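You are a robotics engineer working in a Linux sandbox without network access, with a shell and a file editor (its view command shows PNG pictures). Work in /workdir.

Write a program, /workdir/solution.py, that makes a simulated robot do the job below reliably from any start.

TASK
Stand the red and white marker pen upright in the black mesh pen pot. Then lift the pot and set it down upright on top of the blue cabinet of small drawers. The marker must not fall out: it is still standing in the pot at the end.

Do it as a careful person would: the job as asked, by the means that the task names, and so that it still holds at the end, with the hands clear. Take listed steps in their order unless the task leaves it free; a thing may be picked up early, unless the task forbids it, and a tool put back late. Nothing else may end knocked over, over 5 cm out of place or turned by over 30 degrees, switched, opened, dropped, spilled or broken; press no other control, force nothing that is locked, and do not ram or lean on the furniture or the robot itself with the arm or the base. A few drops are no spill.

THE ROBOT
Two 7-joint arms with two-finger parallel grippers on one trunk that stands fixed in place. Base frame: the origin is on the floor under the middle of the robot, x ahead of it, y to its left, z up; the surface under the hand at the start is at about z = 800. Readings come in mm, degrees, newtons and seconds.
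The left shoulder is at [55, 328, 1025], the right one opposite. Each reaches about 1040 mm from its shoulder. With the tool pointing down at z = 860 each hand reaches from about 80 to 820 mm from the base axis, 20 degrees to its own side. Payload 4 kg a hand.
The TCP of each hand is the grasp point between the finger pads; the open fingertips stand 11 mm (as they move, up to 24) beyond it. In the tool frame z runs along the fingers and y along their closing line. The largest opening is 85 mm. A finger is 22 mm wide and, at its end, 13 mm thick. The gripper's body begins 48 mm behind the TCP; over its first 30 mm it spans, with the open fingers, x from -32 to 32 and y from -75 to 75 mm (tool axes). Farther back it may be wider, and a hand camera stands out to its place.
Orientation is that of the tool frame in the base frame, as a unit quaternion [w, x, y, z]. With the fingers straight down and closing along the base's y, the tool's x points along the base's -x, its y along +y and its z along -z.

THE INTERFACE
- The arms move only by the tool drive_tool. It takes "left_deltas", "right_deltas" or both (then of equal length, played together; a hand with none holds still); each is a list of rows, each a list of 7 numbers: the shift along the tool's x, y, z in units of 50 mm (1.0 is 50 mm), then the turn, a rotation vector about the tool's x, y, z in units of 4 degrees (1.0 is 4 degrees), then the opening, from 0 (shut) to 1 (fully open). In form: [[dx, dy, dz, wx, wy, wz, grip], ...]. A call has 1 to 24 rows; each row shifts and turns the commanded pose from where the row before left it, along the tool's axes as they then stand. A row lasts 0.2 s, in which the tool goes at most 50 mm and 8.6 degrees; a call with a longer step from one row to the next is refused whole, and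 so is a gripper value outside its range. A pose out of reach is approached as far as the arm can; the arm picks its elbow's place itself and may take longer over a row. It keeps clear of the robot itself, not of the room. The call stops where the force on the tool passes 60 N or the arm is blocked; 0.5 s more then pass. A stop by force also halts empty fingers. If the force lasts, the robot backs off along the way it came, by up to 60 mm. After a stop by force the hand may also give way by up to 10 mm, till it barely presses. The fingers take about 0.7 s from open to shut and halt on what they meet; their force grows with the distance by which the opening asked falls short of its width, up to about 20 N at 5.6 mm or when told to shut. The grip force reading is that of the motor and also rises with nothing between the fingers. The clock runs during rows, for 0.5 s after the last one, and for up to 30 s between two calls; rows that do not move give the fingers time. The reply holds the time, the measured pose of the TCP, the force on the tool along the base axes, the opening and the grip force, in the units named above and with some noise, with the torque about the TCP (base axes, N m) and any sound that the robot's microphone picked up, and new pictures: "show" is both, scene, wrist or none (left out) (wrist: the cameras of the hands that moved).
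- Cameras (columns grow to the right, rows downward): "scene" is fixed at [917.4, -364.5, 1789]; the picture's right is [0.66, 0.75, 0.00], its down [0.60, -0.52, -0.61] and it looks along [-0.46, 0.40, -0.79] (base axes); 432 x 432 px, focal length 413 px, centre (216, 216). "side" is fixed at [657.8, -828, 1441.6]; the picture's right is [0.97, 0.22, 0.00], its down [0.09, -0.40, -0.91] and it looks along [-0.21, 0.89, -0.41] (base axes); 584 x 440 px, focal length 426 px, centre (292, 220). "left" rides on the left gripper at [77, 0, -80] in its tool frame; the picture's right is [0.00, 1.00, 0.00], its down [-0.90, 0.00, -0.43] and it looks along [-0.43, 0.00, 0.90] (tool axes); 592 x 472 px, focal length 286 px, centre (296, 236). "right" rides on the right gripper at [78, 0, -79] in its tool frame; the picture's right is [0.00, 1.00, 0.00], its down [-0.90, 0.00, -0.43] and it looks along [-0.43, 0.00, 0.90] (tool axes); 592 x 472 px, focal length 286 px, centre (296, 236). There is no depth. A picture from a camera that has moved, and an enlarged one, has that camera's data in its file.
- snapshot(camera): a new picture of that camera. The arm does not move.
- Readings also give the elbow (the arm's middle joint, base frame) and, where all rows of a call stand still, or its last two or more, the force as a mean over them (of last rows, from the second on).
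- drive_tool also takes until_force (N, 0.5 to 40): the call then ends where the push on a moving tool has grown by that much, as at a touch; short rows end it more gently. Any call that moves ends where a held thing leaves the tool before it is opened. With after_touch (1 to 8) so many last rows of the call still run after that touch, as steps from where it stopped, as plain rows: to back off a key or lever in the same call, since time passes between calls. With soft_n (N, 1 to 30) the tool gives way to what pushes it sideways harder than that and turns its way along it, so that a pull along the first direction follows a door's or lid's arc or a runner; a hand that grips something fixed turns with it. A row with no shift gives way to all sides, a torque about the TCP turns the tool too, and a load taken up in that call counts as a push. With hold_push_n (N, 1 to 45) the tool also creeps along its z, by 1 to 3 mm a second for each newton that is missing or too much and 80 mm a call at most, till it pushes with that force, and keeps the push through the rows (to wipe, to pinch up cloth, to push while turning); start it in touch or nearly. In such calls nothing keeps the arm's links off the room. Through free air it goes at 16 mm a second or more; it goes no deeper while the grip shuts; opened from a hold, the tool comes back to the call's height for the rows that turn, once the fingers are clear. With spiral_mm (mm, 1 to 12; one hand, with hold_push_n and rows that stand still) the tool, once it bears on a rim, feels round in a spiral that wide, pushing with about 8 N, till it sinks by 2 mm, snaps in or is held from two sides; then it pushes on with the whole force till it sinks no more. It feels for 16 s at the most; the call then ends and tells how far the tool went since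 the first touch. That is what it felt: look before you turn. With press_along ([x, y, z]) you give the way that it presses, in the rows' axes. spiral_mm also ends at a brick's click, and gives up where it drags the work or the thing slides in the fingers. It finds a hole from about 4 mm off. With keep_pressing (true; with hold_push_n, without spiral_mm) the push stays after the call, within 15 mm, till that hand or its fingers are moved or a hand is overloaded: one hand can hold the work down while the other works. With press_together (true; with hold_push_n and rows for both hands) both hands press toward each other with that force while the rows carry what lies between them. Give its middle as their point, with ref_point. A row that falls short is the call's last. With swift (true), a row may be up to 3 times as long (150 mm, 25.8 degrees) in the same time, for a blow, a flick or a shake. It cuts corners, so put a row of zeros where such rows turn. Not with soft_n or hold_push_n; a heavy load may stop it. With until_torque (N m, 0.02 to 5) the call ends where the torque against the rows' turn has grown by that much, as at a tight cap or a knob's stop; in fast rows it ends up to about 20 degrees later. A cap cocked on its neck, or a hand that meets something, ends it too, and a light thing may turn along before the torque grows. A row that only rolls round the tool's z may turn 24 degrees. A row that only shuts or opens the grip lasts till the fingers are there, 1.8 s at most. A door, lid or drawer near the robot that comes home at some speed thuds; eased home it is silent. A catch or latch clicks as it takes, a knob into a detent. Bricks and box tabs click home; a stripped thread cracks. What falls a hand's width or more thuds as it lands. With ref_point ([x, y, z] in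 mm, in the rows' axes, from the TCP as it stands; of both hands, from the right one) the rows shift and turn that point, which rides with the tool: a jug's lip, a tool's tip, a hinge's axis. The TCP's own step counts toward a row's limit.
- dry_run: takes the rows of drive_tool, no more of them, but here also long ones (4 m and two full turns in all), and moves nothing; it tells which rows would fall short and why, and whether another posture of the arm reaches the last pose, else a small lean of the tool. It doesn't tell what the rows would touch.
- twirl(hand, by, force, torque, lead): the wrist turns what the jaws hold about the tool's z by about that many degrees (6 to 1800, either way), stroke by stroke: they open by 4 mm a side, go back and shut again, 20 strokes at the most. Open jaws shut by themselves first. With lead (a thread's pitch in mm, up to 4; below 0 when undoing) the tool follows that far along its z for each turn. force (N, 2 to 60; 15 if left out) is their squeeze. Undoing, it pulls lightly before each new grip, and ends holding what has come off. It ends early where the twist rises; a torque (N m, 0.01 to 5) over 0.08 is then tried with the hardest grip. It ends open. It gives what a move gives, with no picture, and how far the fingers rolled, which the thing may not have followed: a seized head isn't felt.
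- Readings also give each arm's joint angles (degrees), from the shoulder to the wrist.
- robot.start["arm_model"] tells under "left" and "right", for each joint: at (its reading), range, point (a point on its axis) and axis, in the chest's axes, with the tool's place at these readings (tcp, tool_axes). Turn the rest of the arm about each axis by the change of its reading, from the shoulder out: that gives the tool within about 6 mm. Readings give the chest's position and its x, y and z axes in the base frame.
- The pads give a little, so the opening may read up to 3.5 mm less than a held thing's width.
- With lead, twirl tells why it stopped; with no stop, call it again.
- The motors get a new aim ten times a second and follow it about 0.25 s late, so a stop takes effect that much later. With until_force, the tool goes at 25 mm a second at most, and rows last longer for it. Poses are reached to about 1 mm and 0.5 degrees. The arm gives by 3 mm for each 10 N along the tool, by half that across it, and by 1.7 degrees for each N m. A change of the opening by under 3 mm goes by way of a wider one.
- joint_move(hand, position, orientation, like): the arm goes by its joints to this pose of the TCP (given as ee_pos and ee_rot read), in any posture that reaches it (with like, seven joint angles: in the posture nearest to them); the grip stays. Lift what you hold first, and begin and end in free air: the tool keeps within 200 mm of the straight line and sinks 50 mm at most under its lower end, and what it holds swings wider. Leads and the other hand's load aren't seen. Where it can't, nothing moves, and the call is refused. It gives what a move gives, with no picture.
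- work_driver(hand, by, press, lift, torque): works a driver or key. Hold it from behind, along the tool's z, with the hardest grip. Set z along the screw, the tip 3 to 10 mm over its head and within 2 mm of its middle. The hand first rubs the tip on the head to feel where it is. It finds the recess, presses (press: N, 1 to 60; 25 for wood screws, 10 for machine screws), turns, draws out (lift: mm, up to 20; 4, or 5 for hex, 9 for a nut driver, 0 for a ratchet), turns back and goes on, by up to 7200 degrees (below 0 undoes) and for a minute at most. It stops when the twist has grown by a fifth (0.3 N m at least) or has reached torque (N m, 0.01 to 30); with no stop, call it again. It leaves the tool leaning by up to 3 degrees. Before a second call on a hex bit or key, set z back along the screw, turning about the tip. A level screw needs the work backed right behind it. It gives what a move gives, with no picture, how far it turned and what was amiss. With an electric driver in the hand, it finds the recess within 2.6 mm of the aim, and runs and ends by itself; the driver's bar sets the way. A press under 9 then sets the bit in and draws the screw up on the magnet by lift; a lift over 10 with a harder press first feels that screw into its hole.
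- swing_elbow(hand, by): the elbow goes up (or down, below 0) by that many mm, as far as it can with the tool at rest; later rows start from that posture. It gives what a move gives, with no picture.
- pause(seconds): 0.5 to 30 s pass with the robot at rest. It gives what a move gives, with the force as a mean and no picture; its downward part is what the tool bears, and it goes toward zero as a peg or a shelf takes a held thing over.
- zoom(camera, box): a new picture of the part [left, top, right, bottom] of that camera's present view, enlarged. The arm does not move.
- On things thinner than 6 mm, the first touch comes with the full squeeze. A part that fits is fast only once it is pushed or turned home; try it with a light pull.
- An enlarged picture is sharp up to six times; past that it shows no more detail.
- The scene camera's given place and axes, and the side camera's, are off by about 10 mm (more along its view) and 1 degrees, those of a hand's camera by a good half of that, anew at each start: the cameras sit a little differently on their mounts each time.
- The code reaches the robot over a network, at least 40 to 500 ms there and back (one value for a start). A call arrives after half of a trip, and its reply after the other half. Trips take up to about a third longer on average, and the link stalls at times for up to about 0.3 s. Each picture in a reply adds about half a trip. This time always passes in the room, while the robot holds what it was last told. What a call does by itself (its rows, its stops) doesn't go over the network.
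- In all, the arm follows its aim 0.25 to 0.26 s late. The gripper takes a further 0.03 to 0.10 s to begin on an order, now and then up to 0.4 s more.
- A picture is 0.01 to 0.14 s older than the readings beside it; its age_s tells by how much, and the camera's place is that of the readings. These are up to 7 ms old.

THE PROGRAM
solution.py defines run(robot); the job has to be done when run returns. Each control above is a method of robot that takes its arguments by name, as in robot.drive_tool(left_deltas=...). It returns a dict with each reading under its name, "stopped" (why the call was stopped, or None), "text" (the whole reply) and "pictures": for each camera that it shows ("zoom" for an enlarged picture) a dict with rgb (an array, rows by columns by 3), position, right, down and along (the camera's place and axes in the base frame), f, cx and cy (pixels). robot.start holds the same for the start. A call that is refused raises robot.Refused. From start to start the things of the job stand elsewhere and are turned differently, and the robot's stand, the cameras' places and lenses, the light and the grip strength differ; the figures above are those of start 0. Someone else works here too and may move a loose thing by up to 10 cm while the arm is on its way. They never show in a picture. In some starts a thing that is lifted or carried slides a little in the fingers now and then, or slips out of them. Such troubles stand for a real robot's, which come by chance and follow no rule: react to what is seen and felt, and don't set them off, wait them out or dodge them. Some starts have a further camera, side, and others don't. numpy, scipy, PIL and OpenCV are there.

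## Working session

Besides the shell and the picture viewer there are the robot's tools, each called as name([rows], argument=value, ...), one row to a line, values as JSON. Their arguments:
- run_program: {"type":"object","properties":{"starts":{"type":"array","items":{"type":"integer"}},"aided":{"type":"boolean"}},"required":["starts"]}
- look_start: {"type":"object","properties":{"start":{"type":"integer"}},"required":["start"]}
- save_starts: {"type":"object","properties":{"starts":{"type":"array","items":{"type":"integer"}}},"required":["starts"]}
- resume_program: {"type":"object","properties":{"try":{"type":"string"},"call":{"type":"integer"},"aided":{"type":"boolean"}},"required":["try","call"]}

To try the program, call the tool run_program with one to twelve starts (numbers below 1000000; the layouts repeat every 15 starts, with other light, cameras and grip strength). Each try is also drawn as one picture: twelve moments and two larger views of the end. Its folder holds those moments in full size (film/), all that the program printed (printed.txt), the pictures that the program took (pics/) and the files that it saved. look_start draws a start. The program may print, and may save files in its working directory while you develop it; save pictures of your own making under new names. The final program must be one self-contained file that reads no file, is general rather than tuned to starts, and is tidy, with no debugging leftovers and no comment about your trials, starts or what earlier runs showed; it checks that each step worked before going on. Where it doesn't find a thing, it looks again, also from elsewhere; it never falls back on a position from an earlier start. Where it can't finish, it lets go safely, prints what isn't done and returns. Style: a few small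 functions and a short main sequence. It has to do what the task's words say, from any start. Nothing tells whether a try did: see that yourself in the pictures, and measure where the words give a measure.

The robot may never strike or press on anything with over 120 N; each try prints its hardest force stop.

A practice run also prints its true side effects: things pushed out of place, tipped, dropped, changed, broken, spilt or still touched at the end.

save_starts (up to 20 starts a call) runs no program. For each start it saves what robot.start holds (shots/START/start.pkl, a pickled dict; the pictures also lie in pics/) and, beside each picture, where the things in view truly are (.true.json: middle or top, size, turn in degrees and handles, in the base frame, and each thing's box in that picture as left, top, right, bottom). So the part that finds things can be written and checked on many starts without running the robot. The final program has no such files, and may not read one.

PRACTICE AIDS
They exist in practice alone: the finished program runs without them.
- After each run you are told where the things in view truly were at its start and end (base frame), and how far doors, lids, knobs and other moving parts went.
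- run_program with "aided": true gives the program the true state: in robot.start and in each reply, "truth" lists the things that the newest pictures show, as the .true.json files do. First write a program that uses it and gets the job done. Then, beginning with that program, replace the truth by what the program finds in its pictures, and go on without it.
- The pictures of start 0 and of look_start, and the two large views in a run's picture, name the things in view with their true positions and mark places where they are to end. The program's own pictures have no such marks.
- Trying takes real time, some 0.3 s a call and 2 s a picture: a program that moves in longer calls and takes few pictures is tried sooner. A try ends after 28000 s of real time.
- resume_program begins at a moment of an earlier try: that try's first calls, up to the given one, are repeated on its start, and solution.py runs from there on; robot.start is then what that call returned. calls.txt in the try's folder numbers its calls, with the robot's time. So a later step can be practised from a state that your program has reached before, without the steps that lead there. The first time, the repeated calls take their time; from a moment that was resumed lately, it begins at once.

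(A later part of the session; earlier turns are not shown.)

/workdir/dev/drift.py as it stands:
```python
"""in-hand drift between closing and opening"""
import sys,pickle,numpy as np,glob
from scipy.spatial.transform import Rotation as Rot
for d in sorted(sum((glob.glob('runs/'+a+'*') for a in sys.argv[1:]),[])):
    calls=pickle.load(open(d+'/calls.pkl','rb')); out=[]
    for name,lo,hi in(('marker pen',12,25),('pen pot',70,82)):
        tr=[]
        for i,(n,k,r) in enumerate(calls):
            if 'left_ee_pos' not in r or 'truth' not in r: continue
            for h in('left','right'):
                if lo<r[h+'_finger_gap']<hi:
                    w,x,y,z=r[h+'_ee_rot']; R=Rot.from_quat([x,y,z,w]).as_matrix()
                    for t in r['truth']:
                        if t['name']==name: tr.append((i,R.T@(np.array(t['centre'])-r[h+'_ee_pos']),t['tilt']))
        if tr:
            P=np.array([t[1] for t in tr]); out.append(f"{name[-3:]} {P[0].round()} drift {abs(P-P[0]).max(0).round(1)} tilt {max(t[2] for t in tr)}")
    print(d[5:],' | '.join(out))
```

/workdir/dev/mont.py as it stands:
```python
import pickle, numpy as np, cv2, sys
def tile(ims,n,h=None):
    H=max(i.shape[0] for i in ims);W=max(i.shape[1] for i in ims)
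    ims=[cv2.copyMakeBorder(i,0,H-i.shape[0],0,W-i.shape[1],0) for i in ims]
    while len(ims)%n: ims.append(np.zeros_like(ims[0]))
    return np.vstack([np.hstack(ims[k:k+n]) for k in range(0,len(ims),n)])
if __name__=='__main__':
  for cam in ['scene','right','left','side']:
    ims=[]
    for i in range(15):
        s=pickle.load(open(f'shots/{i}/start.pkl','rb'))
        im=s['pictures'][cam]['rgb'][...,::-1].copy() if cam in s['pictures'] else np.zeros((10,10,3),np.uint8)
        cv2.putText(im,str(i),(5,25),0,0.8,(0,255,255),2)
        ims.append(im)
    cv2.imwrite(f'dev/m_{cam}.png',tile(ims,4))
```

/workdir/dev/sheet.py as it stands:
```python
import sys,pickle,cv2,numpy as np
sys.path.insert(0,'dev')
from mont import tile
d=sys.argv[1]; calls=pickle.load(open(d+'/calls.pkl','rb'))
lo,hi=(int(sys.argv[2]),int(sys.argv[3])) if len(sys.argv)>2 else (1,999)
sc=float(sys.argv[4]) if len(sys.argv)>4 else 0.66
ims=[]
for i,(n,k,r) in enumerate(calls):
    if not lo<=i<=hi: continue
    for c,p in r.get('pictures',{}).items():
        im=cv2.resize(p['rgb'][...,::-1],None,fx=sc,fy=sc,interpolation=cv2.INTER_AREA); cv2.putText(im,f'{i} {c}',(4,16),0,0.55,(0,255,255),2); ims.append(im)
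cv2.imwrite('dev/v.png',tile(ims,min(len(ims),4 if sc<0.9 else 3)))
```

run_program(starts=[20,21,22,23,24,25,26,27,28,29,30,31], aided=true)

```text
start 20: the program ran to its end; ended at 166 s after 84 calls; force stops 0; side effects: none; picture: runs/010_start20/film.png
truly, at the start (base frame, mm): marker pen middle [757.0, -166.0, 809.0], turned 37.0 degrees; pen pot middle [650.0, -62.0, 849.0], turned -38.0 degrees; small parts cabinet top top [854.0, 147.0, 1100.0], turned -45.0 degrees; top left small parts cabinet drawer middle [748.0, 246.0, 1048.0], slid to 0.0 (shut 0.0, open 125.0); second left small parts cabinet drawer middle [748.0, 246.0, 975.0], slid to 0.0 (shut 0.0, open 125.0); third left small parts cabinet drawer middle [748.0, 246.0, 902.0], slid to 0.0 (shut 0.0, open 125.0)
truly, at the end (base frame, mm): marker pen middle [866.0, 162.0, 1170.0], turned 97.0 degrees; pen pot middle [862.0, 145.0, 1149.0], turned -32.0 degrees; small parts cabinet top top [854.0, 147.0, 1100.0], turned -45.0 degrees; top left small parts cabinet drawer middle [748.0, 246.0, 1048.0], slid to 0.0 (shut 0.0, open 125.0); second left small parts cabinet drawer middle [748.0, 246.0, 975.0], slid to 0.0 (shut 0.0, open 125.0); top second small parts cabinet drawer middle [816.0, 178.0, 1048.0], slid to 0.0 (shut 0.0, open 125.0); third left small parts cabinet drawer middle [748.0, 246.0, 902.0], slid to 0.0 (shut 0.0, open 125.0)
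truly, parts that move: top left small parts cabinet drawer slides from 0 (shut) to 125 (open) mm: 0 at the start, 0 to 0 on the way, 0 at the end; second left small parts cabinet drawer slides from 0 (shut) to 125 (open) mm: 0 at the start, 0 to 0 on the way, 0 at the end; third left small parts cabinet drawer slides from 0 (shut) to 125 (open) mm: 0 at the start, 0 to 0 on the way, 0 at the end; top second small parts cabinet drawer slides from 0 (shut) to 125 (open) mm: 0 at the start, 0 to 0 on the way, 0 at the end; top third small parts cabinet drawer slides from 0 (shut) to 125 (open) mm: 0 at the start, 0 to 0 on the way, 0 at the end; top right small parts cabinet drawer slides from 0 (shut) to 125 (open) mm: 0 at the start, 0 to 0 on the way, 0 at the end; second second small parts cabinet drawer slides from 0 (shut) to 125 (open) mm: 0 at the start, 0 to 0 on the way, 0 at the end; second third small parts cabinet drawer slides from 0 (shut) to 125 (open) mm: 0 at the start, 0 to 0 on the way, 0 at the end
Done.

start 21: the program ran to its end; ended at 174 s after 88 calls; force stops 0; side effects: none; picture: runs/010_start21/film.png
truly, at the start (base frame, mm): marker pen middle [387.0, -23.0, 809.0], turned -12.0 degrees; pen pot middle [482.0, 208.0, 849.0], turned -158.0 degrees; small parts cabinet top top [783.0, 288.0, 1100.0], turned -45.0 degrees; coin cell middle [658.0, 352.0, 1032.0], turned 45.0 degrees; top left small parts cabinet drawer middle [677.0, 388.0, 1048.0], slid to 0.0 (shut 0.0, open 125.0)
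truly, at the end (base frame, mm): marker pen middle [798.0, 299.0, 1170.0], turned 43.0 degrees; pen pot middle [785.0, 289.0, 1149.0], turned -174.0 degrees; small parts cabinet top top [783.0, 288.0, 1100.0], turned -45.0 degrees; top left small parts cabinet drawer middle [677.0, 388.0, 1048.0], slid to 0.0 (shut 0.0, open 125.0); second left small parts cabinet drawer middle [677.0, 388.0, 975.0], slid to 0.0 (shut 0.0, open 125.0); top second small parts cabinet drawer middle [746.0, 319.0, 1048.0], slid to 0.0 (shut 0.0, open 125.0); second second small parts cabinet drawer middle [746.0, 319.0, 975.0], slid to 0.0 (shut 0.0, open 125.0); third left small parts cabinet drawer middle [677.0, 388.0, 902.0], slid to 0.0 (shut 0.0, open 125.0); top third small parts cabinet drawer middle [814.0, 251.0, 1048.0], slid to 0.0 (shut 0.0, open 125.0); third second small parts cabinet drawer middle [746.0, 319.0, 902.0], slid to 0.0 (shut 0.0, open 125.0)
truly, parts that move: top left small parts cabinet drawer slides from 0 (shut) to 125 (open) mm: 0 at the start, 0 to 0 on the way, 0 at the end; second left small parts cabinet drawer slides from 0 (shut) to 125 (open) mm: 0 at the start, 0 to 0 on the way, 0 at the end; top second small parts cabinet drawer slides from 0 (shut) to 125 (open) mm: 0 at the start, 0 to 0 on the way, 0 at the end; second second small parts cabinet drawer slides from 0 (shut) to 125 (open) mm: 0 at the start, 0 to 0 on the way, 0 at the end; third left small parts cabinet drawer slides from 0 (shut) to 125 (open) mm: 0 at the start, 0 to 0 on the way, 0 at the end; top third small parts cabinet drawer slides from 0 (shut) to 125 (open) mm: 0 at the start, 0 to 0 on the way, 0 at the end; third second small parts cabinet drawer slides from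 0 (shut) to 125 (open) mm: 0 at the start, 0 to 0 on the way, 0 at the end; top right small parts cabinet drawer slides from 0 (shut) to 125 (open) mm: 0 at the start, 0 to 0 on the way, 0 at the end
Done.

start 22: the program ran to its end; ended at 198 s after 92 calls; force stops 0; side effects: none; picture: runs/010_start22/film.png
truly, at the start (base frame, mm): marker pen middle [701.0, 19.0, 809.0], turned 96.0 degrees; pen pot middle [561.0, 132.0, 849.0], turned 6.0 degrees; small parts cabinet top top [783.0, 288.0, 1100.0], turned -45.0 degrees; coin cell middle [658.0, 352.0, 1032.0], turned 45.0 degrees; top left small parts cabinet drawer middle [677.0, 388.0, 1048.0], slid to 0.0 (shut 0.0, open 125.0)
truly, at the end (base frame, mm): marker pen middle [795.0, 299.0, 1169.0], turned 38.0 degrees; pen pot middle [782.0, 292.0, 1149.0], turned 5.0 degrees; small parts cabinet top top [783.0, 288.0, 1100.0], turned -45.0 degrees; top left small parts cabinet drawer middle [677.0, 388.0, 1048.0], slid to 0.0 (shut 0.0, open 125.0); second left small parts cabinet drawer middle [677.0, 388.0, 975.0], slid to 0.0 (shut 0.0, open 125.0); top second small parts cabinet drawer middle [746.0, 319.0, 1048.0], slid to 0.0 (shut 0.0, open 125.0); second second small parts cabinet drawer middle [746.0, 319.0, 975.0], slid to 0.0 (shut 0.0, open 125.0); third left small parts cabinet drawer middle [677.0, 388.0, 902.0], slid to 0.0 (shut 0.0, open 125.0); top third small parts cabinet drawer middle [814.0, 251.0, 1048.0], slid to 0.0 (shut 0.0, open 125.0); third second small parts cabinet drawer middle [746.0, 319.0, 902.0], slid to 0.0 (shut 0.0, open 125.0)
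truly, parts that move: top left small parts cabinet drawer slides from 0 (shut) to 125 (open) mm: 0 at the start, 0 to 0 on the way, 0 at the end; second left small parts cabinet drawer slides from 0 (shut) to 125 (open) mm: 0 at the start, 0 to 0 on the way, 0 at the end; top second small parts cabinet drawer slides from 0 (shut) to 125 (open) mm: 0 at the start, 0 to 0 on the way, 0 at the end; second second small parts cabinet drawer slides from 0 (shut) to 125 (open) mm: 0 at the start, 0 to 0 on the way, 0 at the end; third left small parts cabinet drawer slides from 0 (shut) to 125 (open) mm: 0 at the start, 0 to 0 on the way, 0 at the end; top third small parts cabinet drawer slides from 0 (shut) to 125 (open) mm: 0 at the start, 0 to 0 on the way, 0 at the end; third second small parts cabinet drawer slides from 0 (shut) to 125 (open) mm: 0 at the start, 0 to 0 on the way, 0 at the end; top right small parts cabinet drawer slides from 0 (shut) to 125 (open) mm: 0 at the start, 0 to 0 on the way, 0 at the end
Done.

start 23: the program ran to its end; ended at 186 s after 85 calls; force stops 0; side effects: none; picture: runs/010_start23/film.png
truly, at the start (base frame, mm): marker pen middle [451.0, -54.0, 809.0], turned 128.0 degrees; pen pot middle [721.0, 66.0, 849.0], turned -169.0 degrees; small parts cabinet top top [819.0, 324.0, 1100.0], turned -45.0 degrees; top left small parts cabinet drawer middle [712.0, 423.0, 1048.0], slid to 0.0 (shut 0.0, open 125.0); second left small parts cabinet drawer middle [712.0, 423.0, 975.0], slid to 0.0 (shut 0.0, open 125.0); top second small parts cabinet drawer middle [781.0, 355.0, 1048.0], slid to 0.0 (shut 0.0, open 125.0); third left small parts cabinet drawer middle [712.0, 423.0, 902.0], slid to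 0.0 (shut 0.0, open 125.0); nail brush middle [776.0, -213.0, 817.0], turned -25.0 degrees; second second small parts cabinet drawer middle [781.0, 355.0, 975.0], slid to 0.0 (shut 0.0, open 125.0)
truly, at the end (base frame, mm): marker pen middle [831.0, 324.0, 1170.0], turned 33.0 degrees; pen pot middle [818.0, 315.0, 1149.0], turned -165.0 degrees; small parts cabinet top top [819.0, 324.0, 1100.0], turned -45.0 degrees; top left small parts cabinet drawer middle [712.0, 423.0, 1048.0], slid to 0.0 (shut 0.0, open 125.0); second left small parts cabinet drawer middle [712.0, 423.0, 975.0], slid to 0.0 (shut 0.0, open 125.0); top second small parts cabinet drawer middle [781.0, 355.0, 1048.0], slid to 0.0 (shut 0.0, open 125.0); second second small parts cabinet drawer middle [781.0, 355.0, 975.0], slid to 0.0 (shut 0.0, open 125.0); third left small parts cabinet drawer middle [712.0, 423.0, 902.0], slid to 0.0 (shut 0.0, open 125.0); top third small parts cabinet drawer middle [850.0, 286.0, 1048.0], slid to 0.0 (shut 0.0, open 125.0)
truly, parts that move: top left small parts cabinet drawer slides from 0 (shut) to 125 (open) mm: 0 at the start, 0 to 0 on the way, 0 at the end; second left small parts cabinet drawer slides from 0 (shut) to 125 (open) mm: 0 at the start, 0 to 0 on the way, 0 at the end; top second small parts cabinet drawer slides from 0 (shut) to 125 (open) mm: 0 at the start, 0 to 0 on the way, 0 at the end; third left small parts cabinet drawer slides from 0 (shut) to 125 (open) mm: 0 at the start, 0 to 0 on the way, 0 at the end; second second small parts cabinet drawer slides from 0 (shut) to 125 (open) mm: 0 at the start, 0 to 0 on the way, 0 at the end; top third small parts cabinet drawer slides from 0 (shut) to 125 (open) mm: 0 at the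 start, 0 to 0 on the way, 0 at the end; top right small parts cabinet drawer slides from 0 (shut) to 125 (open) mm: 0 at the start, 0 to 0 on the way, 0 at the end; second third small parts cabinet drawer slides from 0 (shut) to 125 (open) mm: 0 at the start, 0 to 0 on the way, 0 at the end
Done.

start 24: the program ran to its end; ended at 194 s after 89 calls; force stops 0; side effects: none; picture: runs/010_start24/film.png
truly, at the start (base frame, mm): marker pen middle [725.0, -226.0, 809.0], turned -142.0 degrees; pen pot middle [655.0, 117.0, 849.0], turned 17.0 degrees; small parts cabinet top top [783.0, 288.0, 1100.0], turned -45.0 degrees; nail brush middle [688.0, -373.0, 817.0], turned -25.0 degrees; coin cell middle [658.0, 352.0, 1032.0], turned 45.0 degrees
truly, at the end (base frame, mm): marker pen middle [794.0, 286.0, 1169.0], turned -6.0 degrees; pen pot middle [780.0, 290.0, 1149.0], turned 17.0 degrees; small parts cabinet top top [783.0, 288.0, 1100.0], turned -45.0 degrees; top left small parts cabinet drawer middle [677.0, 388.0, 1048.0], slid to 0.0 (shut 0.0, open 125.0); second left small parts cabinet drawer middle [677.0, 388.0, 975.0], slid to 0.0 (shut 0.0, open 125.0); top second small parts cabinet drawer middle [746.0, 319.0, 1048.0], slid to 0.0 (shut 0.0, open 125.0); second second small parts cabinet drawer middle [746.0, 319.0, 975.0], slid to 0.0 (shut 0.0, open 125.0); third left small parts cabinet drawer middle [677.0, 388.0, 902.0], slid to 0.0 (shut 0.0, open 125.0); top third small parts cabinet drawer middle [814.0, 251.0, 1048.0], slid to 0.0 (shut 0.0, open 125.0); third second small parts cabinet drawer middle [746.0, 319.0, 902.0], slid to 0.0 (shut 0.0, open 125.0)
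truly, parts that move: top left small parts cabinet drawer slides from 0 (shut) to 125 (open) mm: 0 at the start, 0 to 0 on the way, 0 at the end; top second small parts cabinet drawer slides from 0 (shut) to 125 (open) mm: 0 at the start, 0 to 0 on the way, 0 at the end; second left small parts cabinet drawer slides from 0 (shut) to 125 (open) mm: 0 at the start, 0 to 0 on the way, 0 at the end; second second small parts cabinet drawer slides from 0 (shut) to 125 (open) mm: 0 at the start, 0 to 0 on the way, 0 at the end; top third small parts cabinet drawer slides from 0 (shut) to 125 (open) mm: 0 at the start, 0 to 0 on the way, 0 at the end; third left small parts cabinet drawer slides from 0 (shut) to 125 (open) mm: 0 at the start, 0 to 0 on the way, 0 at the end; third second small parts cabinet drawer slides from 0 (shut) to 125 (open) mm: 0 at the start, 0 to 0 on the way, 0 at the end; top right small parts cabinet drawer slides from 0 (shut) to 125 (open) mm: 0 at the start, 0 to 0 on the way, 0 at the end
Done.

start 25: the program ran to its end; ended at 201 s after 106 calls; force stops 0; side effects: none; picture: runs/010_start25/film.png
truly, at the start (base frame, mm): marker pen middle [709.0, -206.0, 809.0], turned 145.0 degrees; pen pot middle [445.0, -1.0, 849.0], turned -51.0 degrees; small parts cabinet top top [783.0, 288.0, 1100.0], turned -45.0 degrees; coin cell middle [658.0, 352.0, 1032.0], turned 45.0 degrees
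truly, at the end (base frame, mm): marker pen middle [792.0, 295.0, 1169.0], turned 51.0 degrees; pen pot middle [782.0, 284.0, 1149.0], turned -127.0 degrees; small parts cabinet top top [783.0, 288.0, 1100.0], turned -45.0 degrees; top left small parts cabinet drawer middle [677.0, 388.0, 1048.0], slid to 0.0 (shut 0.0, open 125.0); second left small parts cabinet drawer middle [677.0, 388.0, 975.0], slid to 0.0 (shut 0.0, open 125.0); top second small parts cabinet drawer middle [746.0, 319.0, 1048.0], slid to 0.0 (shut 0.0, open 125.0); second second small parts cabinet drawer middle [746.0, 319.0, 975.0], slid to 0.0 (shut 0.0, open 125.0); third left small parts cabinet drawer middle [677.0, 388.0, 902.0], slid to 0.0 (shut 0.0, open 125.0); top third small parts cabinet drawer middle [814.0, 251.0, 1048.0], slid to 0.0 (shut 0.0, open 125.0); third second small parts cabinet drawer middle [746.0, 319.0, 902.0], slid to 0.0 (shut 0.0, open 125.0)
truly, parts that move: top left small parts cabinet drawer slides from 0 (shut) to 125 (open) mm: 0 at the start, 0 to 0 on the way, 0 at the end; top second small parts cabinet drawer slides from 0 (shut) to 125 (open) mm: 0 at the start, 0 to 0 on the way, 0 at the end; second left small parts cabinet drawer slides from 0 (shut) to 125 (open) mm: 0 at the start, 0 to 0 on the way, 0 at the end; second second small parts cabinet drawer slides from 0 (shut) to 125 (open) mm: 0 at the start, 0 to 0 on the way, 0 at the end; third left small parts cabinet drawer slides from 0 (shut) to 125 (open) mm: 0 at the start, 0 to 0 on the way, 0 at the end; top third small parts cabinet drawer slides from 0 (shut) to 125 (open) mm: 0 at the start, 0 to 0 on the way, 0 at the end; third second small parts cabinet drawer slides from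 0 (shut) to 125 (open) mm: 0 at the start, 0 to 0 on the way, 0 at the end; top right small parts cabinet drawer slides from 0 (shut) to 125 (open) mm: 0 at the start, 0 to 0 on the way, 0 at the end
Trouble: the marker isn't where it was
Done.

start 26: the program ran to its end; ended at 172 s after 83 calls; force stops 0; side effects: none; picture: runs/010_start26/film.png
truly, at the start (base frame, mm): marker pen middle [615.0, -102.0, 809.0], turned 36.0 degrees; pen pot middle [689.0, 117.0, 849.0], turned -156.0 degrees; small parts cabinet top top [783.0, 288.0, 1100.0], turned -45.0 degrees; nail brush middle [689.0, -371.0, 817.0], turned -25.0 degrees; coin cell middle [658.0, 352.0, 1032.0], turned 45.0 degrees
truly, at the end (base frame, mm): marker pen middle [800.0, 291.0, 1170.0], turned 26.0 degrees; pen pot middle [784.0, 287.0, 1149.0], turned -158.0 degrees; small parts cabinet top top [783.0, 288.0, 1100.0], turned -45.0 degrees; coin cell middle [658.0, 352.0, 1032.0], turned 45.0 degrees; top left small parts cabinet drawer middle [677.0, 388.0, 1048.0], slid to 0.0 (shut 0.0, open 125.0); coin cell middle [727.0, 284.0, 1032.0], turned 145.0 degrees; second left small parts cabinet drawer middle [677.0, 388.0, 975.0], slid to 0.0 (shut 0.0, open 125.0); top second small parts cabinet drawer middle [746.0, 319.0, 1048.0], slid to 0.0 (shut 0.0, open 125.0); second second small parts cabinet drawer middle [746.0, 319.0, 975.0], slid to 0.0 (shut 0.0, open 125.0); third left small parts cabinet drawer middle [677.0, 388.0, 902.0], slid to 0.0 (shut 0.0, open 125.0); top third small parts cabinet drawer middle [814.0, 251.0, 1048.0], slid to 0.0 (shut 0.0, open 125.0); third second small parts cabinet drawer middle [746.0, 319.0, 902.0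], slid to 0.0 (shut 0.0, open 125.0)
truly, parts that move: top left small parts cabinet drawer slides from 0 (shut) to 125 (open) mm: 0 at the start, 0 to 0 on the way, 0 at the end; top second small parts cabinet drawer slides from 0 (shut) to 125 (open) mm: 0 at the start, 0 to 0 on the way, 0 at the end; second left small parts cabinet drawer slides from 0 (shut) to 125 (open) mm: 0 at the start, 0 to 0 on the way, 0 at the end; second second small parts cabinet drawer slides from 0 (shut) to 125 (open) mm: 0 at the start, 0 to 0 on the way, 0 at the end; third left small parts cabinet drawer slides from 0 (shut) to 125 (open) mm: 0 at the start, 0 to 0 on the way, 0 at the end; top third small parts cabinet drawer slides from 0 (shut) to 125 (open) mm: 0 at the start, 0 to 0 on the way, 0 at the end; third second small parts cabinet drawer slides from 0 (shut) to 125 (open) mm: 0 at the start, 0 to 0 on the way, 0 at the end; top right small parts cabinet drawer slides from 0 (shut) to 125 (open) mm: 0 at the start, 0 to 0 on the way, 0 at the end
Done.

start 27: the program ran to its end; ended at 224 s after 111 calls; force stops 0; side effects: none; picture: runs/010_start27/film.png
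truly, at the start (base frame, mm): marker pen middle [616.0, -284.0, 809.0], turned -62.0 degrees; pen pot middle [440.0, -6.0, 849.0], turned -121.0 degrees; small parts cabinet top top [783.0, 288.0, 1100.0], turned -45.0 degrees; top left small parts cabinet drawer middle [677.0, 388.0, 1048.0], slid to 0.0 (shut 0.0, open 125.0); second left small parts cabinet drawer middle [677.0, 388.0, 975.0], slid to 0.0 (shut 0.0, open 125.0); top second small parts cabinet drawer middle [746.0, 319.0, 1048.0], slid to 0.0 (shut 0.0, open 125.0); third left small parts cabinet drawer middle [677.0, 388.0, 902.0], slid to 0.0 (shut 0.0, open 125.0); second second small parts cabinet drawer middle [746.0, 319.0, 975.0], slid to 0.0 (shut 0.0, open 125.0); bottom left small parts cabinet drawer middle [677.0, 388.0, 829.0], slid to 0.0 (shut 0.0, open 125.0); third second small parts cabinet drawer middle [746.0, 319.0, 902.0], slid to 0.0 (shut 0.0, open 125.0)
truly, at the end (base frame, mm): marker pen middle [774.0, 264.0, 1169.0], turned -112.0 degrees; pen pot middle [776.0, 278.0, 1149.0], turned 163.0 degrees; small parts cabinet top top [783.0, 288.0, 1100.0], turned -45.0 degrees; coin cell middle [658.0, 352.0, 1032.0], turned 45.0 degrees; top left small parts cabinet drawer middle [677.0, 388.0, 1048.0], slid to 0.0 (shut 0.0, open 125.0); coin cell middle [727.0, 284.0, 1032.0], turned 145.0 degrees; second left small parts cabinet drawer middle [677.0, 388.0, 975.0], slid to 0.0 (shut 0.0, open 125.0); top second small parts cabinet drawer middle [746.0, 319.0, 1048.0], slid to 0.0 (shut 0.0, open 125.0); second second small parts cabinet drawer middle [746.0, 319.0, 975.0], slid to 0.0 (shut 0.0, open 125.0); third left small parts cabinet drawer middle [677.0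, 388.0, 902.0], slid to 0.0 (shut 0.0, open 125.0); top third small parts cabinet drawer middle [814.0, 251.0, 1048.0], slid to 0.0 (shut 0.0, open 125.0); third second small parts cabinet drawer middle [746.0, 319.0, 902.0], slid to 0.0 (shut 0.0, open 125.0)
truly, parts that move: top left small parts cabinet drawer slides from 0 (shut) to 125 (open) mm: 0 at the start, 0 to 0 on the way, 0 at the end; second left small parts cabinet drawer slides from 0 (shut) to 125 (open) mm: 0 at the start, 0 to 0 on the way, 0 at the end; top second small parts cabinet drawer slides from 0 (shut) to 125 (open) mm: 0 at the start, 0 to 0 on the way, 0 at the end; third left small parts cabinet drawer slides from 0 (shut) to 125 (open) mm: 0 at the start, 0 to 0 on the way, 0 at the end; second second small parts cabinet drawer slides from 0 (shut) to 125 (open) mm: 0 at the start, 0 to 0 on the way, 0 at the end; bottom left small parts cabinet drawer slides from 0 (shut) to 125 (open) mm: 0 at the start, 0 to 0 on the way, 0 at the end; third second small parts cabinet drawer slides from 0 (shut) to 125 (open) mm: 0 at the start, 0 to 0 on the way, 0 at the end; top third small parts cabinet drawer slides from 0 (shut) to 125 (open) mm: 0 at the start, 0 to 0 on the way, 0 at the end
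Trouble: the marker isn't where it was
Done.

start 28: the program ran to its end; ended at 283 s after 146 calls; force stops 0; side effects: none; picture: runs/010_start28/film.png
truly, at the start (base frame, mm): marker pen middle [741.0, -211.0, 809.0], turned -131.0 degrees; pen pot middle [751.0, 122.0, 849.0], turned 147.0 degrees; small parts cabinet top top [783.0, 288.0, 1100.0], turned -45.0 degrees; coin cell middle [658.0, 352.0, 1032.0], turned 45.0 degrees; top left small parts cabinet drawer middle [677.0, 388.0, 1048.0], slid to 0.0 (shut 0.0, open 125.0); second left small parts cabinet drawer middle [677.0, 388.0, 975.0], slid to 0.0 (shut 0.0, open 125.0); top second small parts cabinet drawer middle [746.0, 319.0, 1048.0], slid to 0.0 (shut 0.0, open 125.0); third left small parts cabinet drawer middle [677.0, 388.0, 902.0], slid to 0.0 (shut 0.0, open 125.0); second second small parts cabinet drawer middle [746.0, 319.0, 975.0], slid to 0.0 (shut 0.0, open 125.0); bottom left small parts cabinet drawer middle [677.0, 388.0, 829.0], slid to 0.0 (shut 0.0, open 125.0); third second small parts cabinet drawer middle [746.0, 319.0, 902.0], slid to 0.0 (shut 0.0, open 125.0)
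truly, at the end (base frame, mm): marker pen middle [796.0, 294.0, 1169.0], turned 12.0 degrees; pen pot middle [785.0, 286.0, 1149.0], turned 142.0 degrees; small parts cabinet top top [783.0, 288.0, 1100.0], turned -45.0 degrees; top left small parts cabinet drawer middle [677.0, 388.0, 1048.0], slid to 0.0 (shut 0.0, open 125.0); second left small parts cabinet drawer middle [677.0, 388.0, 975.0], slid to 0.0 (shut 0.0, open 125.0); top second small parts cabinet drawer middle [746.0, 319.0, 1048.0], slid to 0.0 (shut 0.0, open 125.0); second second small parts cabinet drawer middle [746.0, 319.0, 975.0], slid to 0.0 (shut 0.0, open 125.0); third left small parts cabinet drawer middle [677.0, 388.0, 902.0], slid to 0.0 (shut 0.0, open 125.0); top third small parts cabinet drawer middle [814.0, 251.0, 1048.0], slid to 0.0 (shut 0.0, open 125.0); third second small parts cabinet drawer middle [746.0, 319.0, 902.0], slid to 0.0 (shut 0.0, open 125.0)
truly, parts that move: top left small parts cabinet drawer slides from 0 (shut) to 125 (open) mm: 0 at the start, 0 to 0 on the way, 0 at the end; second left small parts cabinet drawer slides from 0 (shut) to 125 (open) mm: 0 at the start, 0 to 0 on the way, 0 at the end; top second small parts cabinet drawer slides from 0 (shut) to 125 (open) mm: 0 at the start, 0 to 0 on the way, 0 at the end; third left small parts cabinet drawer slides from 0 (shut) to 125 (open) mm: 0 at the start, 0 to 0 on the way, 0 at the end; second second small parts cabinet drawer slides from 0 (shut) to 125 (open) mm: 0 at the start, 0 to 0 on the way, 0 at the end; bottom left small parts cabinet drawer slides from 0 (shut) to 125 (open) mm: 0 at the start, 0 to 0 on the way, 0 at the end; third second small parts cabinet drawer slides from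 0 (shut) to 125 (open) mm: 0 at the start, 0 to 0 on the way, 0 at the end; top third small parts cabinet drawer slides from 0 (shut) to 125 (open) mm: 0 at the start, 0 to 0 on the way, 0 at the end
Trouble: the marker isn't where it was
Trouble: the fingers met something
Done.

start 29: the program ran to its end; ended at 193 s after 86 calls; force stops 0; side effects: none; picture: runs/010_start29/film.png
truly, at the start (base frame, mm): marker pen middle [676.0, 21.0, 809.0], turned -19.0 degrees; pen pot middle [737.0, -132.0, 849.0], turned -80.0 degrees; small parts cabinet top top [783.0, 288.0, 1100.0], turned -45.0 degrees; coin cell middle [658.0, 352.0, 1032.0], turned 45.0 degrees; top left small parts cabinet drawer middle [677.0, 388.0, 1048.0], slid to 0.0 (shut 0.0, open 125.0); second left small parts cabinet drawer middle [677.0, 388.0, 975.0], slid to 0.0 (shut 0.0, open 125.0); top second small parts cabinet drawer middle [746.0, 319.0, 1048.0], slid to 0.0 (shut 0.0, open 125.0); third left small parts cabinet drawer middle [677.0, 388.0, 902.0], slid to 0.0 (shut 0.0, open 125.0); second second small parts cabinet drawer middle [746.0, 319.0, 975.0], slid to 0.0 (shut 0.0, open 125.0); bottom left small parts cabinet drawer middle [677.0, 388.0, 829.0], slid to 0.0 (shut 0.0, open 125.0); third second small parts cabinet drawer middle [746.0, 319.0, 902.0], slid to 0.0 (shut 0.0, open 125.0)
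truly, at the end (base frame, mm): marker pen middle [799.0, 279.0, 1170.0], turned -23.0 degrees; pen pot middle [784.0, 285.0, 1149.0], turned -78.0 degrees; small parts cabinet top top [783.0, 288.0, 1100.0], turned -45.0 degrees; top left small parts cabinet drawer middle [677.0, 388.0, 1048.0], slid to 0.0 (shut 0.0, open 125.0); second left small parts cabinet drawer middle [677.0, 388.0, 975.0], slid to 0.0 (shut 0.0, open 125.0); top second small parts cabinet drawer middle [746.0, 319.0, 1048.0], slid to 0.0 (shut 0.0, open 125.0); second second small parts cabinet drawer middle [746.0, 319.0, 975.0], slid to 0.0 (shut 0.0, open 125.0); third left small parts cabinet drawer middle [677.0, 388.0, 902.0], slid to 0.0 (shut 0.0, open 125.0); top third small parts cabinet drawer middle [814.0, 251.0, 1048.0], slid to 0.0 (shut 0.0, open 125.0); third second small parts cabinet drawer middle [746.0, 319.0, 902.0], slid to 0.0 (shut 0.0, open 125.0)
truly, parts that move: top left small parts cabinet drawer slides from 0 (shut) to 125 (open) mm: 0 at the start, 0 to 0 on the way, 0 at the end; second left small parts cabinet drawer slides from 0 (shut) to 125 (open) mm: 0 at the start, 0 to 0 on the way, 0 at the end; top second small parts cabinet drawer slides from 0 (shut) to 125 (open) mm: 0 at the start, 0 to 0 on the way, 0 at the end; third left small parts cabinet drawer slides from 0 (shut) to 125 (open) mm: 0 at the start, 0 to 0 on the way, 0 at the end; second second small parts cabinet drawer slides from 0 (shut) to 125 (open) mm: 0 at the start, 0 to 0 on the way, 0 at the end; bottom left small parts cabinet drawer slides from 0 (shut) to 125 (open) mm: 0 at the start, 0 to 0 on the way, 0 at the end; third second small parts cabinet drawer slides from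 0 (shut) to 125 (open) mm: 0 at the start, 0 to 0 on the way, 0 at the end; top third small parts cabinet drawer slides from 0 (shut) to 125 (open) mm: 0 at the start, 0 to 0 on the way, 0 at the end
Done.

start 30: the program ran to its end; ended at 228 s after 114 calls; force stops 0; side effects: none; picture: runs/010_start30/film.png
truly, at the start (base frame, mm): marker pen middle [353.0, -218.0, 809.0], turned 159.0 degrees; pen pot middle [617.0, 53.0, 849.0], turned -99.0 degrees; small parts cabinet top top [783.0, 76.0, 1100.0], turned -45.0 degrees; top left small parts cabinet drawer middle [677.0, 176.0, 1048.0], slid to 0.0 (shut 0.0, open 125.0); second left small parts cabinet drawer middle [677.0, 176.0, 975.0], slid to 0.0 (shut 0.0, open 125.0); third left small parts cabinet drawer middle [677.0, 176.0, 902.0], slid to 0.0 (shut 0.0, open 125.0); nail brush middle [654.0, -374.0, 817.0], turned -25.0 degrees; top second small parts cabinet drawer middle [746.0, 107.0, 1048.0], slid to 0.0 (shut 0.0, open 125.0)
truly, at the end (base frame, mm): marker pen middle [792.0, 88.0, 1170.0], turned 58.0 degrees; pen pot middle [783.0, 74.0, 1149.0], turned -89.0 degrees; small parts cabinet top top [783.0, 76.0, 1100.0], turned -45.0 degrees; coin cell middle [663.0, 178.0, 1032.0], turned 95.0 degrees; top left small parts cabinet drawer middle [677.0, 176.0, 1048.0], slid to 0.0 (shut 0.0, open 125.0); coin cell middle [658.0, 140.0, 1032.0], turned 45.0 degrees; second left small parts cabinet drawer middle [677.0, 176.0, 975.0], slid to 0.0 (shut 0.0, open 125.0); coin cell middle [731.0, 110.0, 1032.0], turned -165.0 degrees; top second small parts cabinet drawer middle [746.0, 107.0, 1048.0], slid to 0.0 (shut 0.0, open 125.0); third left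 small parts cabinet drawer middle [677.0, 176.0, 902.0], slid to 0.0 (shut 0.0, open 125.0); coin cell middle [727.0, 71.0, 1032.0], turned 145.0 degrees; second second small parts cabinet drawer middle [746.0, 107.0, 975.0], slid to 0.0 (shut 0.0, open 125.0)
truly, parts that move: top left small parts cabinet drawer slides from 0 (shut) to 125 (open) mm: 0 at the start, 0 to 0 on the way, 0 at the end; second left small parts cabinet drawer slides from 0 (shut) to 125 (open) mm: 0 at the start, 0 to 0 on the way, 0 at the end; third left small parts cabinet drawer slides from 0 (shut) to 125 (open) mm: 0 at the start, 0 to 0 on the way, 0 at the end; top second small parts cabinet drawer slides from 0 (shut) to 125 (open) mm: 0 at the start, 0 to 0 on the way, 0 at the end; second second small parts cabinet drawer slides from 0 (shut) to 125 (open) mm: 0 at the start, 0 to 0 on the way, 0 at the end; top third small parts cabinet drawer slides from 0 (shut) to 125 (open) mm: 0 at the start, 0 to 0 on the way, 0 at the end; top right small parts cabinet drawer slides from 0 (shut) to 125 (open) mm: 0 at the start, 0 to 0 on the way, 0 at the end; second third small parts cabinet drawer slides from 0 (shut) to 125 (open) mm: 0 at the start, 0 to 0 on the way, 0 at the end
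Trouble: the marker isn't where it was
Done.

start 31: the program ran to its end; ended at 242 s after 109 calls; force stops 0; side effects: none; picture: runs/010_start31/film.png
truly, at the start (base frame, mm): marker pen middle [639.0, -98.0, 809.0], turned 116.0 degrees; pen pot middle [451.0, 147.0, 849.0], turned -139.0 degrees; small parts cabinet top top [819.0, 324.0, 1100.0], turned -45.0 degrees; coin cell middle [694.0, 387.0, 1032.0], turned 45.0 degrees
truly, at the end (base frame, mm): marker pen middle [806.0, 302.0, 1169.0], turned -157.0 degrees; pen pot middle [818.0, 313.0, 1149.0], turned -50.0 degrees; small parts cabinet top top [819.0, 324.0, 1100.0], turned -45.0 degrees; top left small parts cabinet drawer middle [712.0, 423.0, 1048.0], slid to 0.0 (shut 0.0, open 125.0); second left small parts cabinet drawer middle [712.0, 423.0, 975.0], slid to 0.0 (shut 0.0, open 125.0); top second small parts cabinet drawer middle [781.0, 355.0, 1048.0], slid to 0.0 (shut 0.0, open 125.0); second second small parts cabinet drawer middle [781.0, 355.0, 975.0], slid to 0.0 (shut 0.0, open 125.0); third left small parts cabinet drawer middle [712.0, 423.0, 902.0], slid to 0.0 (shut 0.0, open 125.0); top third small parts cabinet drawer middle [850.0, 286.0, 1048.0], slid to 0.0 (shut 0.0, open 125.0)
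truly, parts that move: top left small parts cabinet drawer slides from 0 (shut) to 125 (open) mm: 0 at the start, 0 to 0 on the way, 0 at the end; second left small parts cabinet drawer slides from 0 (shut) to 125 (open) mm: 0 at the start, 0 to 0 on the way, 0 at the end; top second small parts cabinet drawer slides from 0 (shut) to 125 (open) mm: 0 at the start, 0 to 0 on the way, 0 at the end; second second small parts cabinet drawer slides from 0 (shut) to 125 (open) mm: 0 at the start, 0 to 0 on the way, 0 at the end; third left small parts cabinet drawer slides from 0 (shut) to 125 (open) mm: 0 at the start, 0 to 0 on the way, 0 at the end; top third small parts cabinet drawer slides from 0 (shut) to 125 (open) mm: 0 at the start, 0 to 0 on the way, 0 at the end; top right small parts cabinet drawer slides from 0 (shut) to 125 (open) mm: 0 at the start, 0 to 0 on the way, 0 at the end; second third small parts cabinet drawer slides from 0 (shut) to 125 (open) mm: 0 at the start, 0 to 0 on the way, 0 at the end
Trouble: the marker isn't where it was
Done.
```

```bash
cd /workdir; python3 dev/drift.py 010; python3 dev/events.py 010 | cut -c1-220; grep -n -B12 -A3 "met something" runs/010_start28/log.txt | cut -c1-260
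```

```text
010_start20 pen [-44.   0.   7.] drift [0.5 0.8 0.5] tilt 78 | pot [-24.  -0.   9.] drift [0.4 0.7 0.6] tilt 1
010_start21 pen [-45.   0.  31.] drift [0.7 0.9 0.8] tilt 78 | pot [-25.   0.   9.] drift [0.6 1.  0.5] tilt 0
010_start22 pen [-41.  -0.  22.] drift [0.9 1.1 0.7] tilt 78 | pot [-25.   0.   9.] drift [0.5 0.6 0.5] tilt 1
010_start23 pen [-43.   0.  31.] drift [0.6 0.8 0.5] tilt 78 | pot [-25.  -0.   7.] drift [0.5 0.6 0.9] tilt 0
010_start24 pen [-45.   1.  31.] drift [0.4 0.6 0.6] tilt 78 | pot [-25.  -0.   6.] drift [0.3 0.4 1. ] tilt 1
010_start25 pen [-42.   1.  30.] drift [0.7 0.7 0.8] tilt 78 | pot [-25.  -1.   9.] drift [0.8 0.7 0.9] tilt 1
010_start26 pen [-46.   0.  22.] drift [1.  0.4 0.6] tilt 78 | pot [-25.   0.   6.] drift [0.4 0.8 1. ] tilt 0
010_start27 pen [-43.  -0.  31.] drift [0.6 0.7 0.5] tilt 161 | pot [-24.  -0.   8.] drift [0.5 1.  0.4] tilt 1
010_start28 pen [-41.  -1.  30.] drift [0.7 0.8 0.4] tilt 109 | pot [-25.  -0.   6.] drift [0.8 0.4 0.4] tilt 1
010_start29 pen [-45.   1.   7.] drift [0.8 0.6 0.6] tilt 78 | pot [-25.   0.   8.] drift [0.5 0.8 0.8] tilt 1
010_start30 pen [-43.   0.  31.] drift [0.6 0.6 0.7] tilt 81 | pot [-24.   1.   7.] drift [0.5 0.9 0.7] tilt 0
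010_start31 pen [-43.  -2.  30.] drift [1.1 0.6 0.6] tilt 158 | pot [-24.   0.   9.] drift [0.7 0.3 0.5] tilt 1
===== runs/010_start20 85
54 drive_tool marker pen (array([655., -55., 876.]), 91.0, 78) -> (array([654., -45., 870.]), 91.0, 70) right inhand [-44.   1.   7.] -> [-50.  -0.  17.] gap 20.1 34.9
===== runs/010_start21 89
56 drive_tool marker pen (array([487., 213., 872.]), 60.0, 78) -> (array([493., 221., 870.]), 57.0, 70) right inhand [-45.   1.  30.] -> [-43.   2.  40.] gap 20.1 35.2
===== runs/010_start22 93
58 drive_tool marker pen (array([562., 132., 872.]), 46.0, 78) -> (array([574., 139., 869.]), 38.0, 67) left inhand [-41.   0.  22.] -> [-40.   4.  36.] gap 20.0 35.7
===== runs/010_start23 86
56 drive_tool marker pen (array([726.,  69., 872.]), 30.0, 78) -> (array([735.,  73., 870.]), 27.0, 70) right inhand [-43.   0.  31.] -> [-40.   1.  41.] gap 20.2 34.7
===== runs/010_start24 90
58 drive_tool marker pen (array([659., 117., 872.]), 3.0, 78) -> (array([670., 115., 870.]), -2.0, 68) right inhand [-44.   0.  31.] -> [-41.   1.  41.] gap 20.0 35.2
===== runs/010_start25 107
33 drive_tool marker pen (array([ 709., -206.,  809.]), 145.0, 0) -> (array([ 755., -184.,  809.]), 144.0, 17) right inhand [-43.   1. 140.] -> [-70.  45.  88.] gap 85.2 42.0
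76 drive_tool marker pen (array([444.,   3., 871.]), 123.0, 78) -> (array([439.,  13., 869.]), 120.0, 69) right inhand [-43.   0.  30.] -> [-39.   1.  41.] gap 20.1 35.1
96 drive_tool marker pen (array([ 440.,   15., 1214.]), 119.0, 70) -> (array([ 722.,  243., 1214.]), 65.0, 68) right inhand [-2.  1. 20.] -> [-2. -2. 19.] gap 78.6 78.6
===== runs/010_start26 84
54 drive_tool marker pen (array([695., 118., 872.]), 33.0, 78) -> (array([705., 120., 870.]), 26.0, 69) right inhand [-45.   0.  22.] -> [-44.   4.  32.] gap 19.9 35.6
===== runs/010_start27 112
36 drive_tool marker pen (array([ 616., -284.,  809.]), -62.0, 0) -> (array([ 670., -200.,  809.]), -59.0, 162) right inhand [-32. -16. 137.] -> [-90. -88.  92.] gap 85.3 42.7
79 drive_tool marker pen (array([445.,  -4., 871.]), -32.0, 101) -> (array([453., -13., 869.]), -39.0, 109) right inhand [-44.  -0.  32.] -> [-40.   4.  43.] gap 19.9 35.1
===== runs/010_start28 147
39 drive_tool marker pen (array([ 741., -211.,  809.]), -131.0, 0) -> (array([ 791., -259.,  810.]), -131.0, 106) right inhand [-43.  -3. 140.] -> [-40. -67.  77.] gap 85.3 42.3
116 drive_tool marker pen (array([748., 125., 872.]), 12.0, 93) -> (array([762., 130., 869.]), 16.0, 98) right inhand [-40.  -0.  30.] -> [-37.  -2.  44.] gap 17.3 35.6
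===== runs/010_start29 87
54 drive_tool marker pen (array([ 739., -134.,  875.]), -30.0, 78) -> (array([ 750., -139.,  870.]), -28.0, 69) left inhand [-45.   1.   7.] -> [-50.  -0.  18.] gap 20.1 34.7
===== runs/010_start30 115
38 drive_tool marker pen (array([ 353., -218.,  809.]), 159.0, 0) -> (array([ 442., -250.,  809.]), 158.0, 0) left inhand [-12.  -6. 132.] -> [-136.    8.  105.] gap 85.3 42.4
83 drive_tool marker pen (array([622.,  58., 872.]), 46.0, 78) -> (array([629.,  65., 870.]), 47.0, 70) left inhand [-43.   0.  30.] -> [-40.   0.  40.] gap 20.0 35.0
===== runs/010_start31 110
36 drive_tool marker pen (array([639., -98., 809.]), 116.0, 0) -> (array([ 569., -170.,  808.]), 120.0, 162) right inhand [-45.  -1. 141.] -> [-75. -93.  91.] gap 85.2 42.0
79 drive_tool marker pen (array([444., 149., 871.]), 115.0, 101) -> (array([439., 159., 869.]), 114.0, 110) right inhand [-44.  -1.  31.] -> [-41.  -1.  42.] gap 19.5 34.8
84-# 61 joint_move right t=112.6 p=[518.4, -307.6, 1181.0] gap=85.1 F=[0.1, -0.1, -0.2] q=[-11, 1, -3, 89, -18, 66, -5] | pen [791.0, -259.0, 810.0] y-131.0 t108 | pot [751.0, 122.0, 849.0] y147.0 t0
85-# 62 joint_move right t=115.3 p=[604.3, -316.2, 1124.7] gap=85.1 F=[-0.2, -0.5, 0.8] q=[-6, 17, 1, 77, -16, 67, -44] | pen [791.0, -259.0, 810.0] y-131.0 t108 | pot [751.0, 122.0, 849.0] y147.0 t0
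86-# 63 joint_move right t=118.0 p=[678.6, -320.6, 1040.7] gap=85.1 F=[0.0, -0.4, 0.7] q=[-4, 32, 3, 66, -16, 68, -82] | pen [791.0, -259.0, 810.0] y-131.0 t108 | pot [751.0, 122.0, 849.0] y147.0 t0
87-# 64 joint_move right t=120.8 p=[732.3, -321.6, 933.1] gap=85.1 F=[0.7, -0.4, -0.2] q=[-4, 48, 2, 55, -14, 68, -122] | pen [791.0, -259.0, 810.0] y-131.0 t108 | pot [751.0, 122.0, 849.0] y147.0 t0
88-# 65 drive_tool right t=121.8 p=[732.1, -321.6, 933.3] gap=85.1 F=[-0.1, -0.4, -0.4] q=[-4, 48, 1, 55, -14, 68, -122] | pen [791.0, -259.0, 810.0] y-131.0 t108 | pot [751.0, 122.0, 849.0] y147.0 t0
89-# 66 snapshot right | pen [791.0, -259.0, 810.0] y-131.0 t108 | pot [751.0, 122.0, 849.0] y147.0 t0
90-# mount [ 3.7 -4.2 -5. ] 0.85
91-# pen [ 791.9 -258.   809. ] 229 0.85
92-# 67 drive_tool right t=126.0 p=[750.9, -305.2, 875.4] gap=42.0 F=[-0.4, 0.0, -0.2] q=[-3, 54, 2, 54, -15, 63, -121] | pen [791.0, -259.0, 810.0] y-131.0 t108 | pot [751.0, 122.0, 849.0] y147.0 t0
93-# 68 snapshot right | pen [791.0, -259.0, 810.0] y-131.0 t108 | pot [751.0, 122.0, 849.0] y147.0 t0
94-# pen [ 791.5 -258.1  809. ] 229 0.84
95-# 69 drive_tool right t=128.6 p=[754.8, -301.2, 854.2] gap=42.0 F=[0.4, 0.6, -0.7] q=[-3, 56, 0, 55, -14, 61, -122] STOP stopped in row 8 (right hand): the force on the tool changed by as much as was asked; the commanded pose now lies on the row's line, as 
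96:Trouble: the fingers met something
97-# 70 drive_tool left t=129.5 p=[429.5, 296.3, 1207.5] gap=85.3 F=[1.0, -0.1, 0.3] q=[-7, -15, 2, 100, -19, 65, 34] | pen [791.0, -259.0, 810.0] y-131.0 t108 | pot [751.0, 122.0, 849.0] y147.0 t0
98-# 71 drive_tool right t=130.5 p=[754.2, -301.0, 854.4] gap=42.0 F=[-1.1, 0.9, 0.0] q=[-3, 56, 1, 54, -14, 62, -122] | pen [791.0, -259.0, 810.0] y-131.0 t108 | pot [751.0, 122.0, 849.0] y147.0 t0
99-# 72 drive_tool left t=131.5 p=[429.5, 296.3, 1207.5] gap=85.3 F=[-0.6, 1.2, -0.2] q=[-7, -15, 2, 100, -19, 65, 34] | pen [791.0, -259.0, 810.0] y-131.0 t108 | pot [751.0, 122.0, 849.0] y147.0 t0
```

```bash
cd /workdir; grep -v '^# [0-9]' runs/010_start28/log.txt | grep -A8 "PLAN pen" | cut -c1-100 | tail -22; python3 dev/sheet.py runs/010_start28 66 106 0.66
```

```text
# pot [751.1 121.9 800. ] 0.68
# pen in pot 0.0
--
# PLAN pen right -15 0 0 [  -5.   49.   -0.   54.  -13.   68. -122.]
# mount [ 3.7 -4.2 -5. ] 0.85
# pen [ 791.9 -258.   809. ] 229 0.85
# pen [ 791.5 -258.1  809. ] 229 0.84
Trouble: the fingers met something
# mount [-3.6 -5.3  7.1] 0.54
# pot [750.7 123.1 800. ] 0.74
# mount [-4.2 -5.1  7. ] 0.75
# pot [750.9 121.7 800. ] 0.7
--
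# PLAN pen right -15 0 0 [  -5.   49.   -0.   53.  -13.   69. -121.]
# mount [ 3.3 -3.7 -5.2] 0.86
# pen [ 792.1 -256.8  809. ] 230 0.85
# pen [ 791.7 -256.8  809. ] 229 0.82
# pen [ 790.8 -257.7  809. ] -131 0.59
# slide [1.5 0.5] 0.61
# pot [744.6 122.  800. ] 0.57
# PLAN ins 0.42078260216743696 (15, 12) [ 57.  42.  28.  74.  40.  13. -65.]
# slide [-3.1  0.9] 0.75
```

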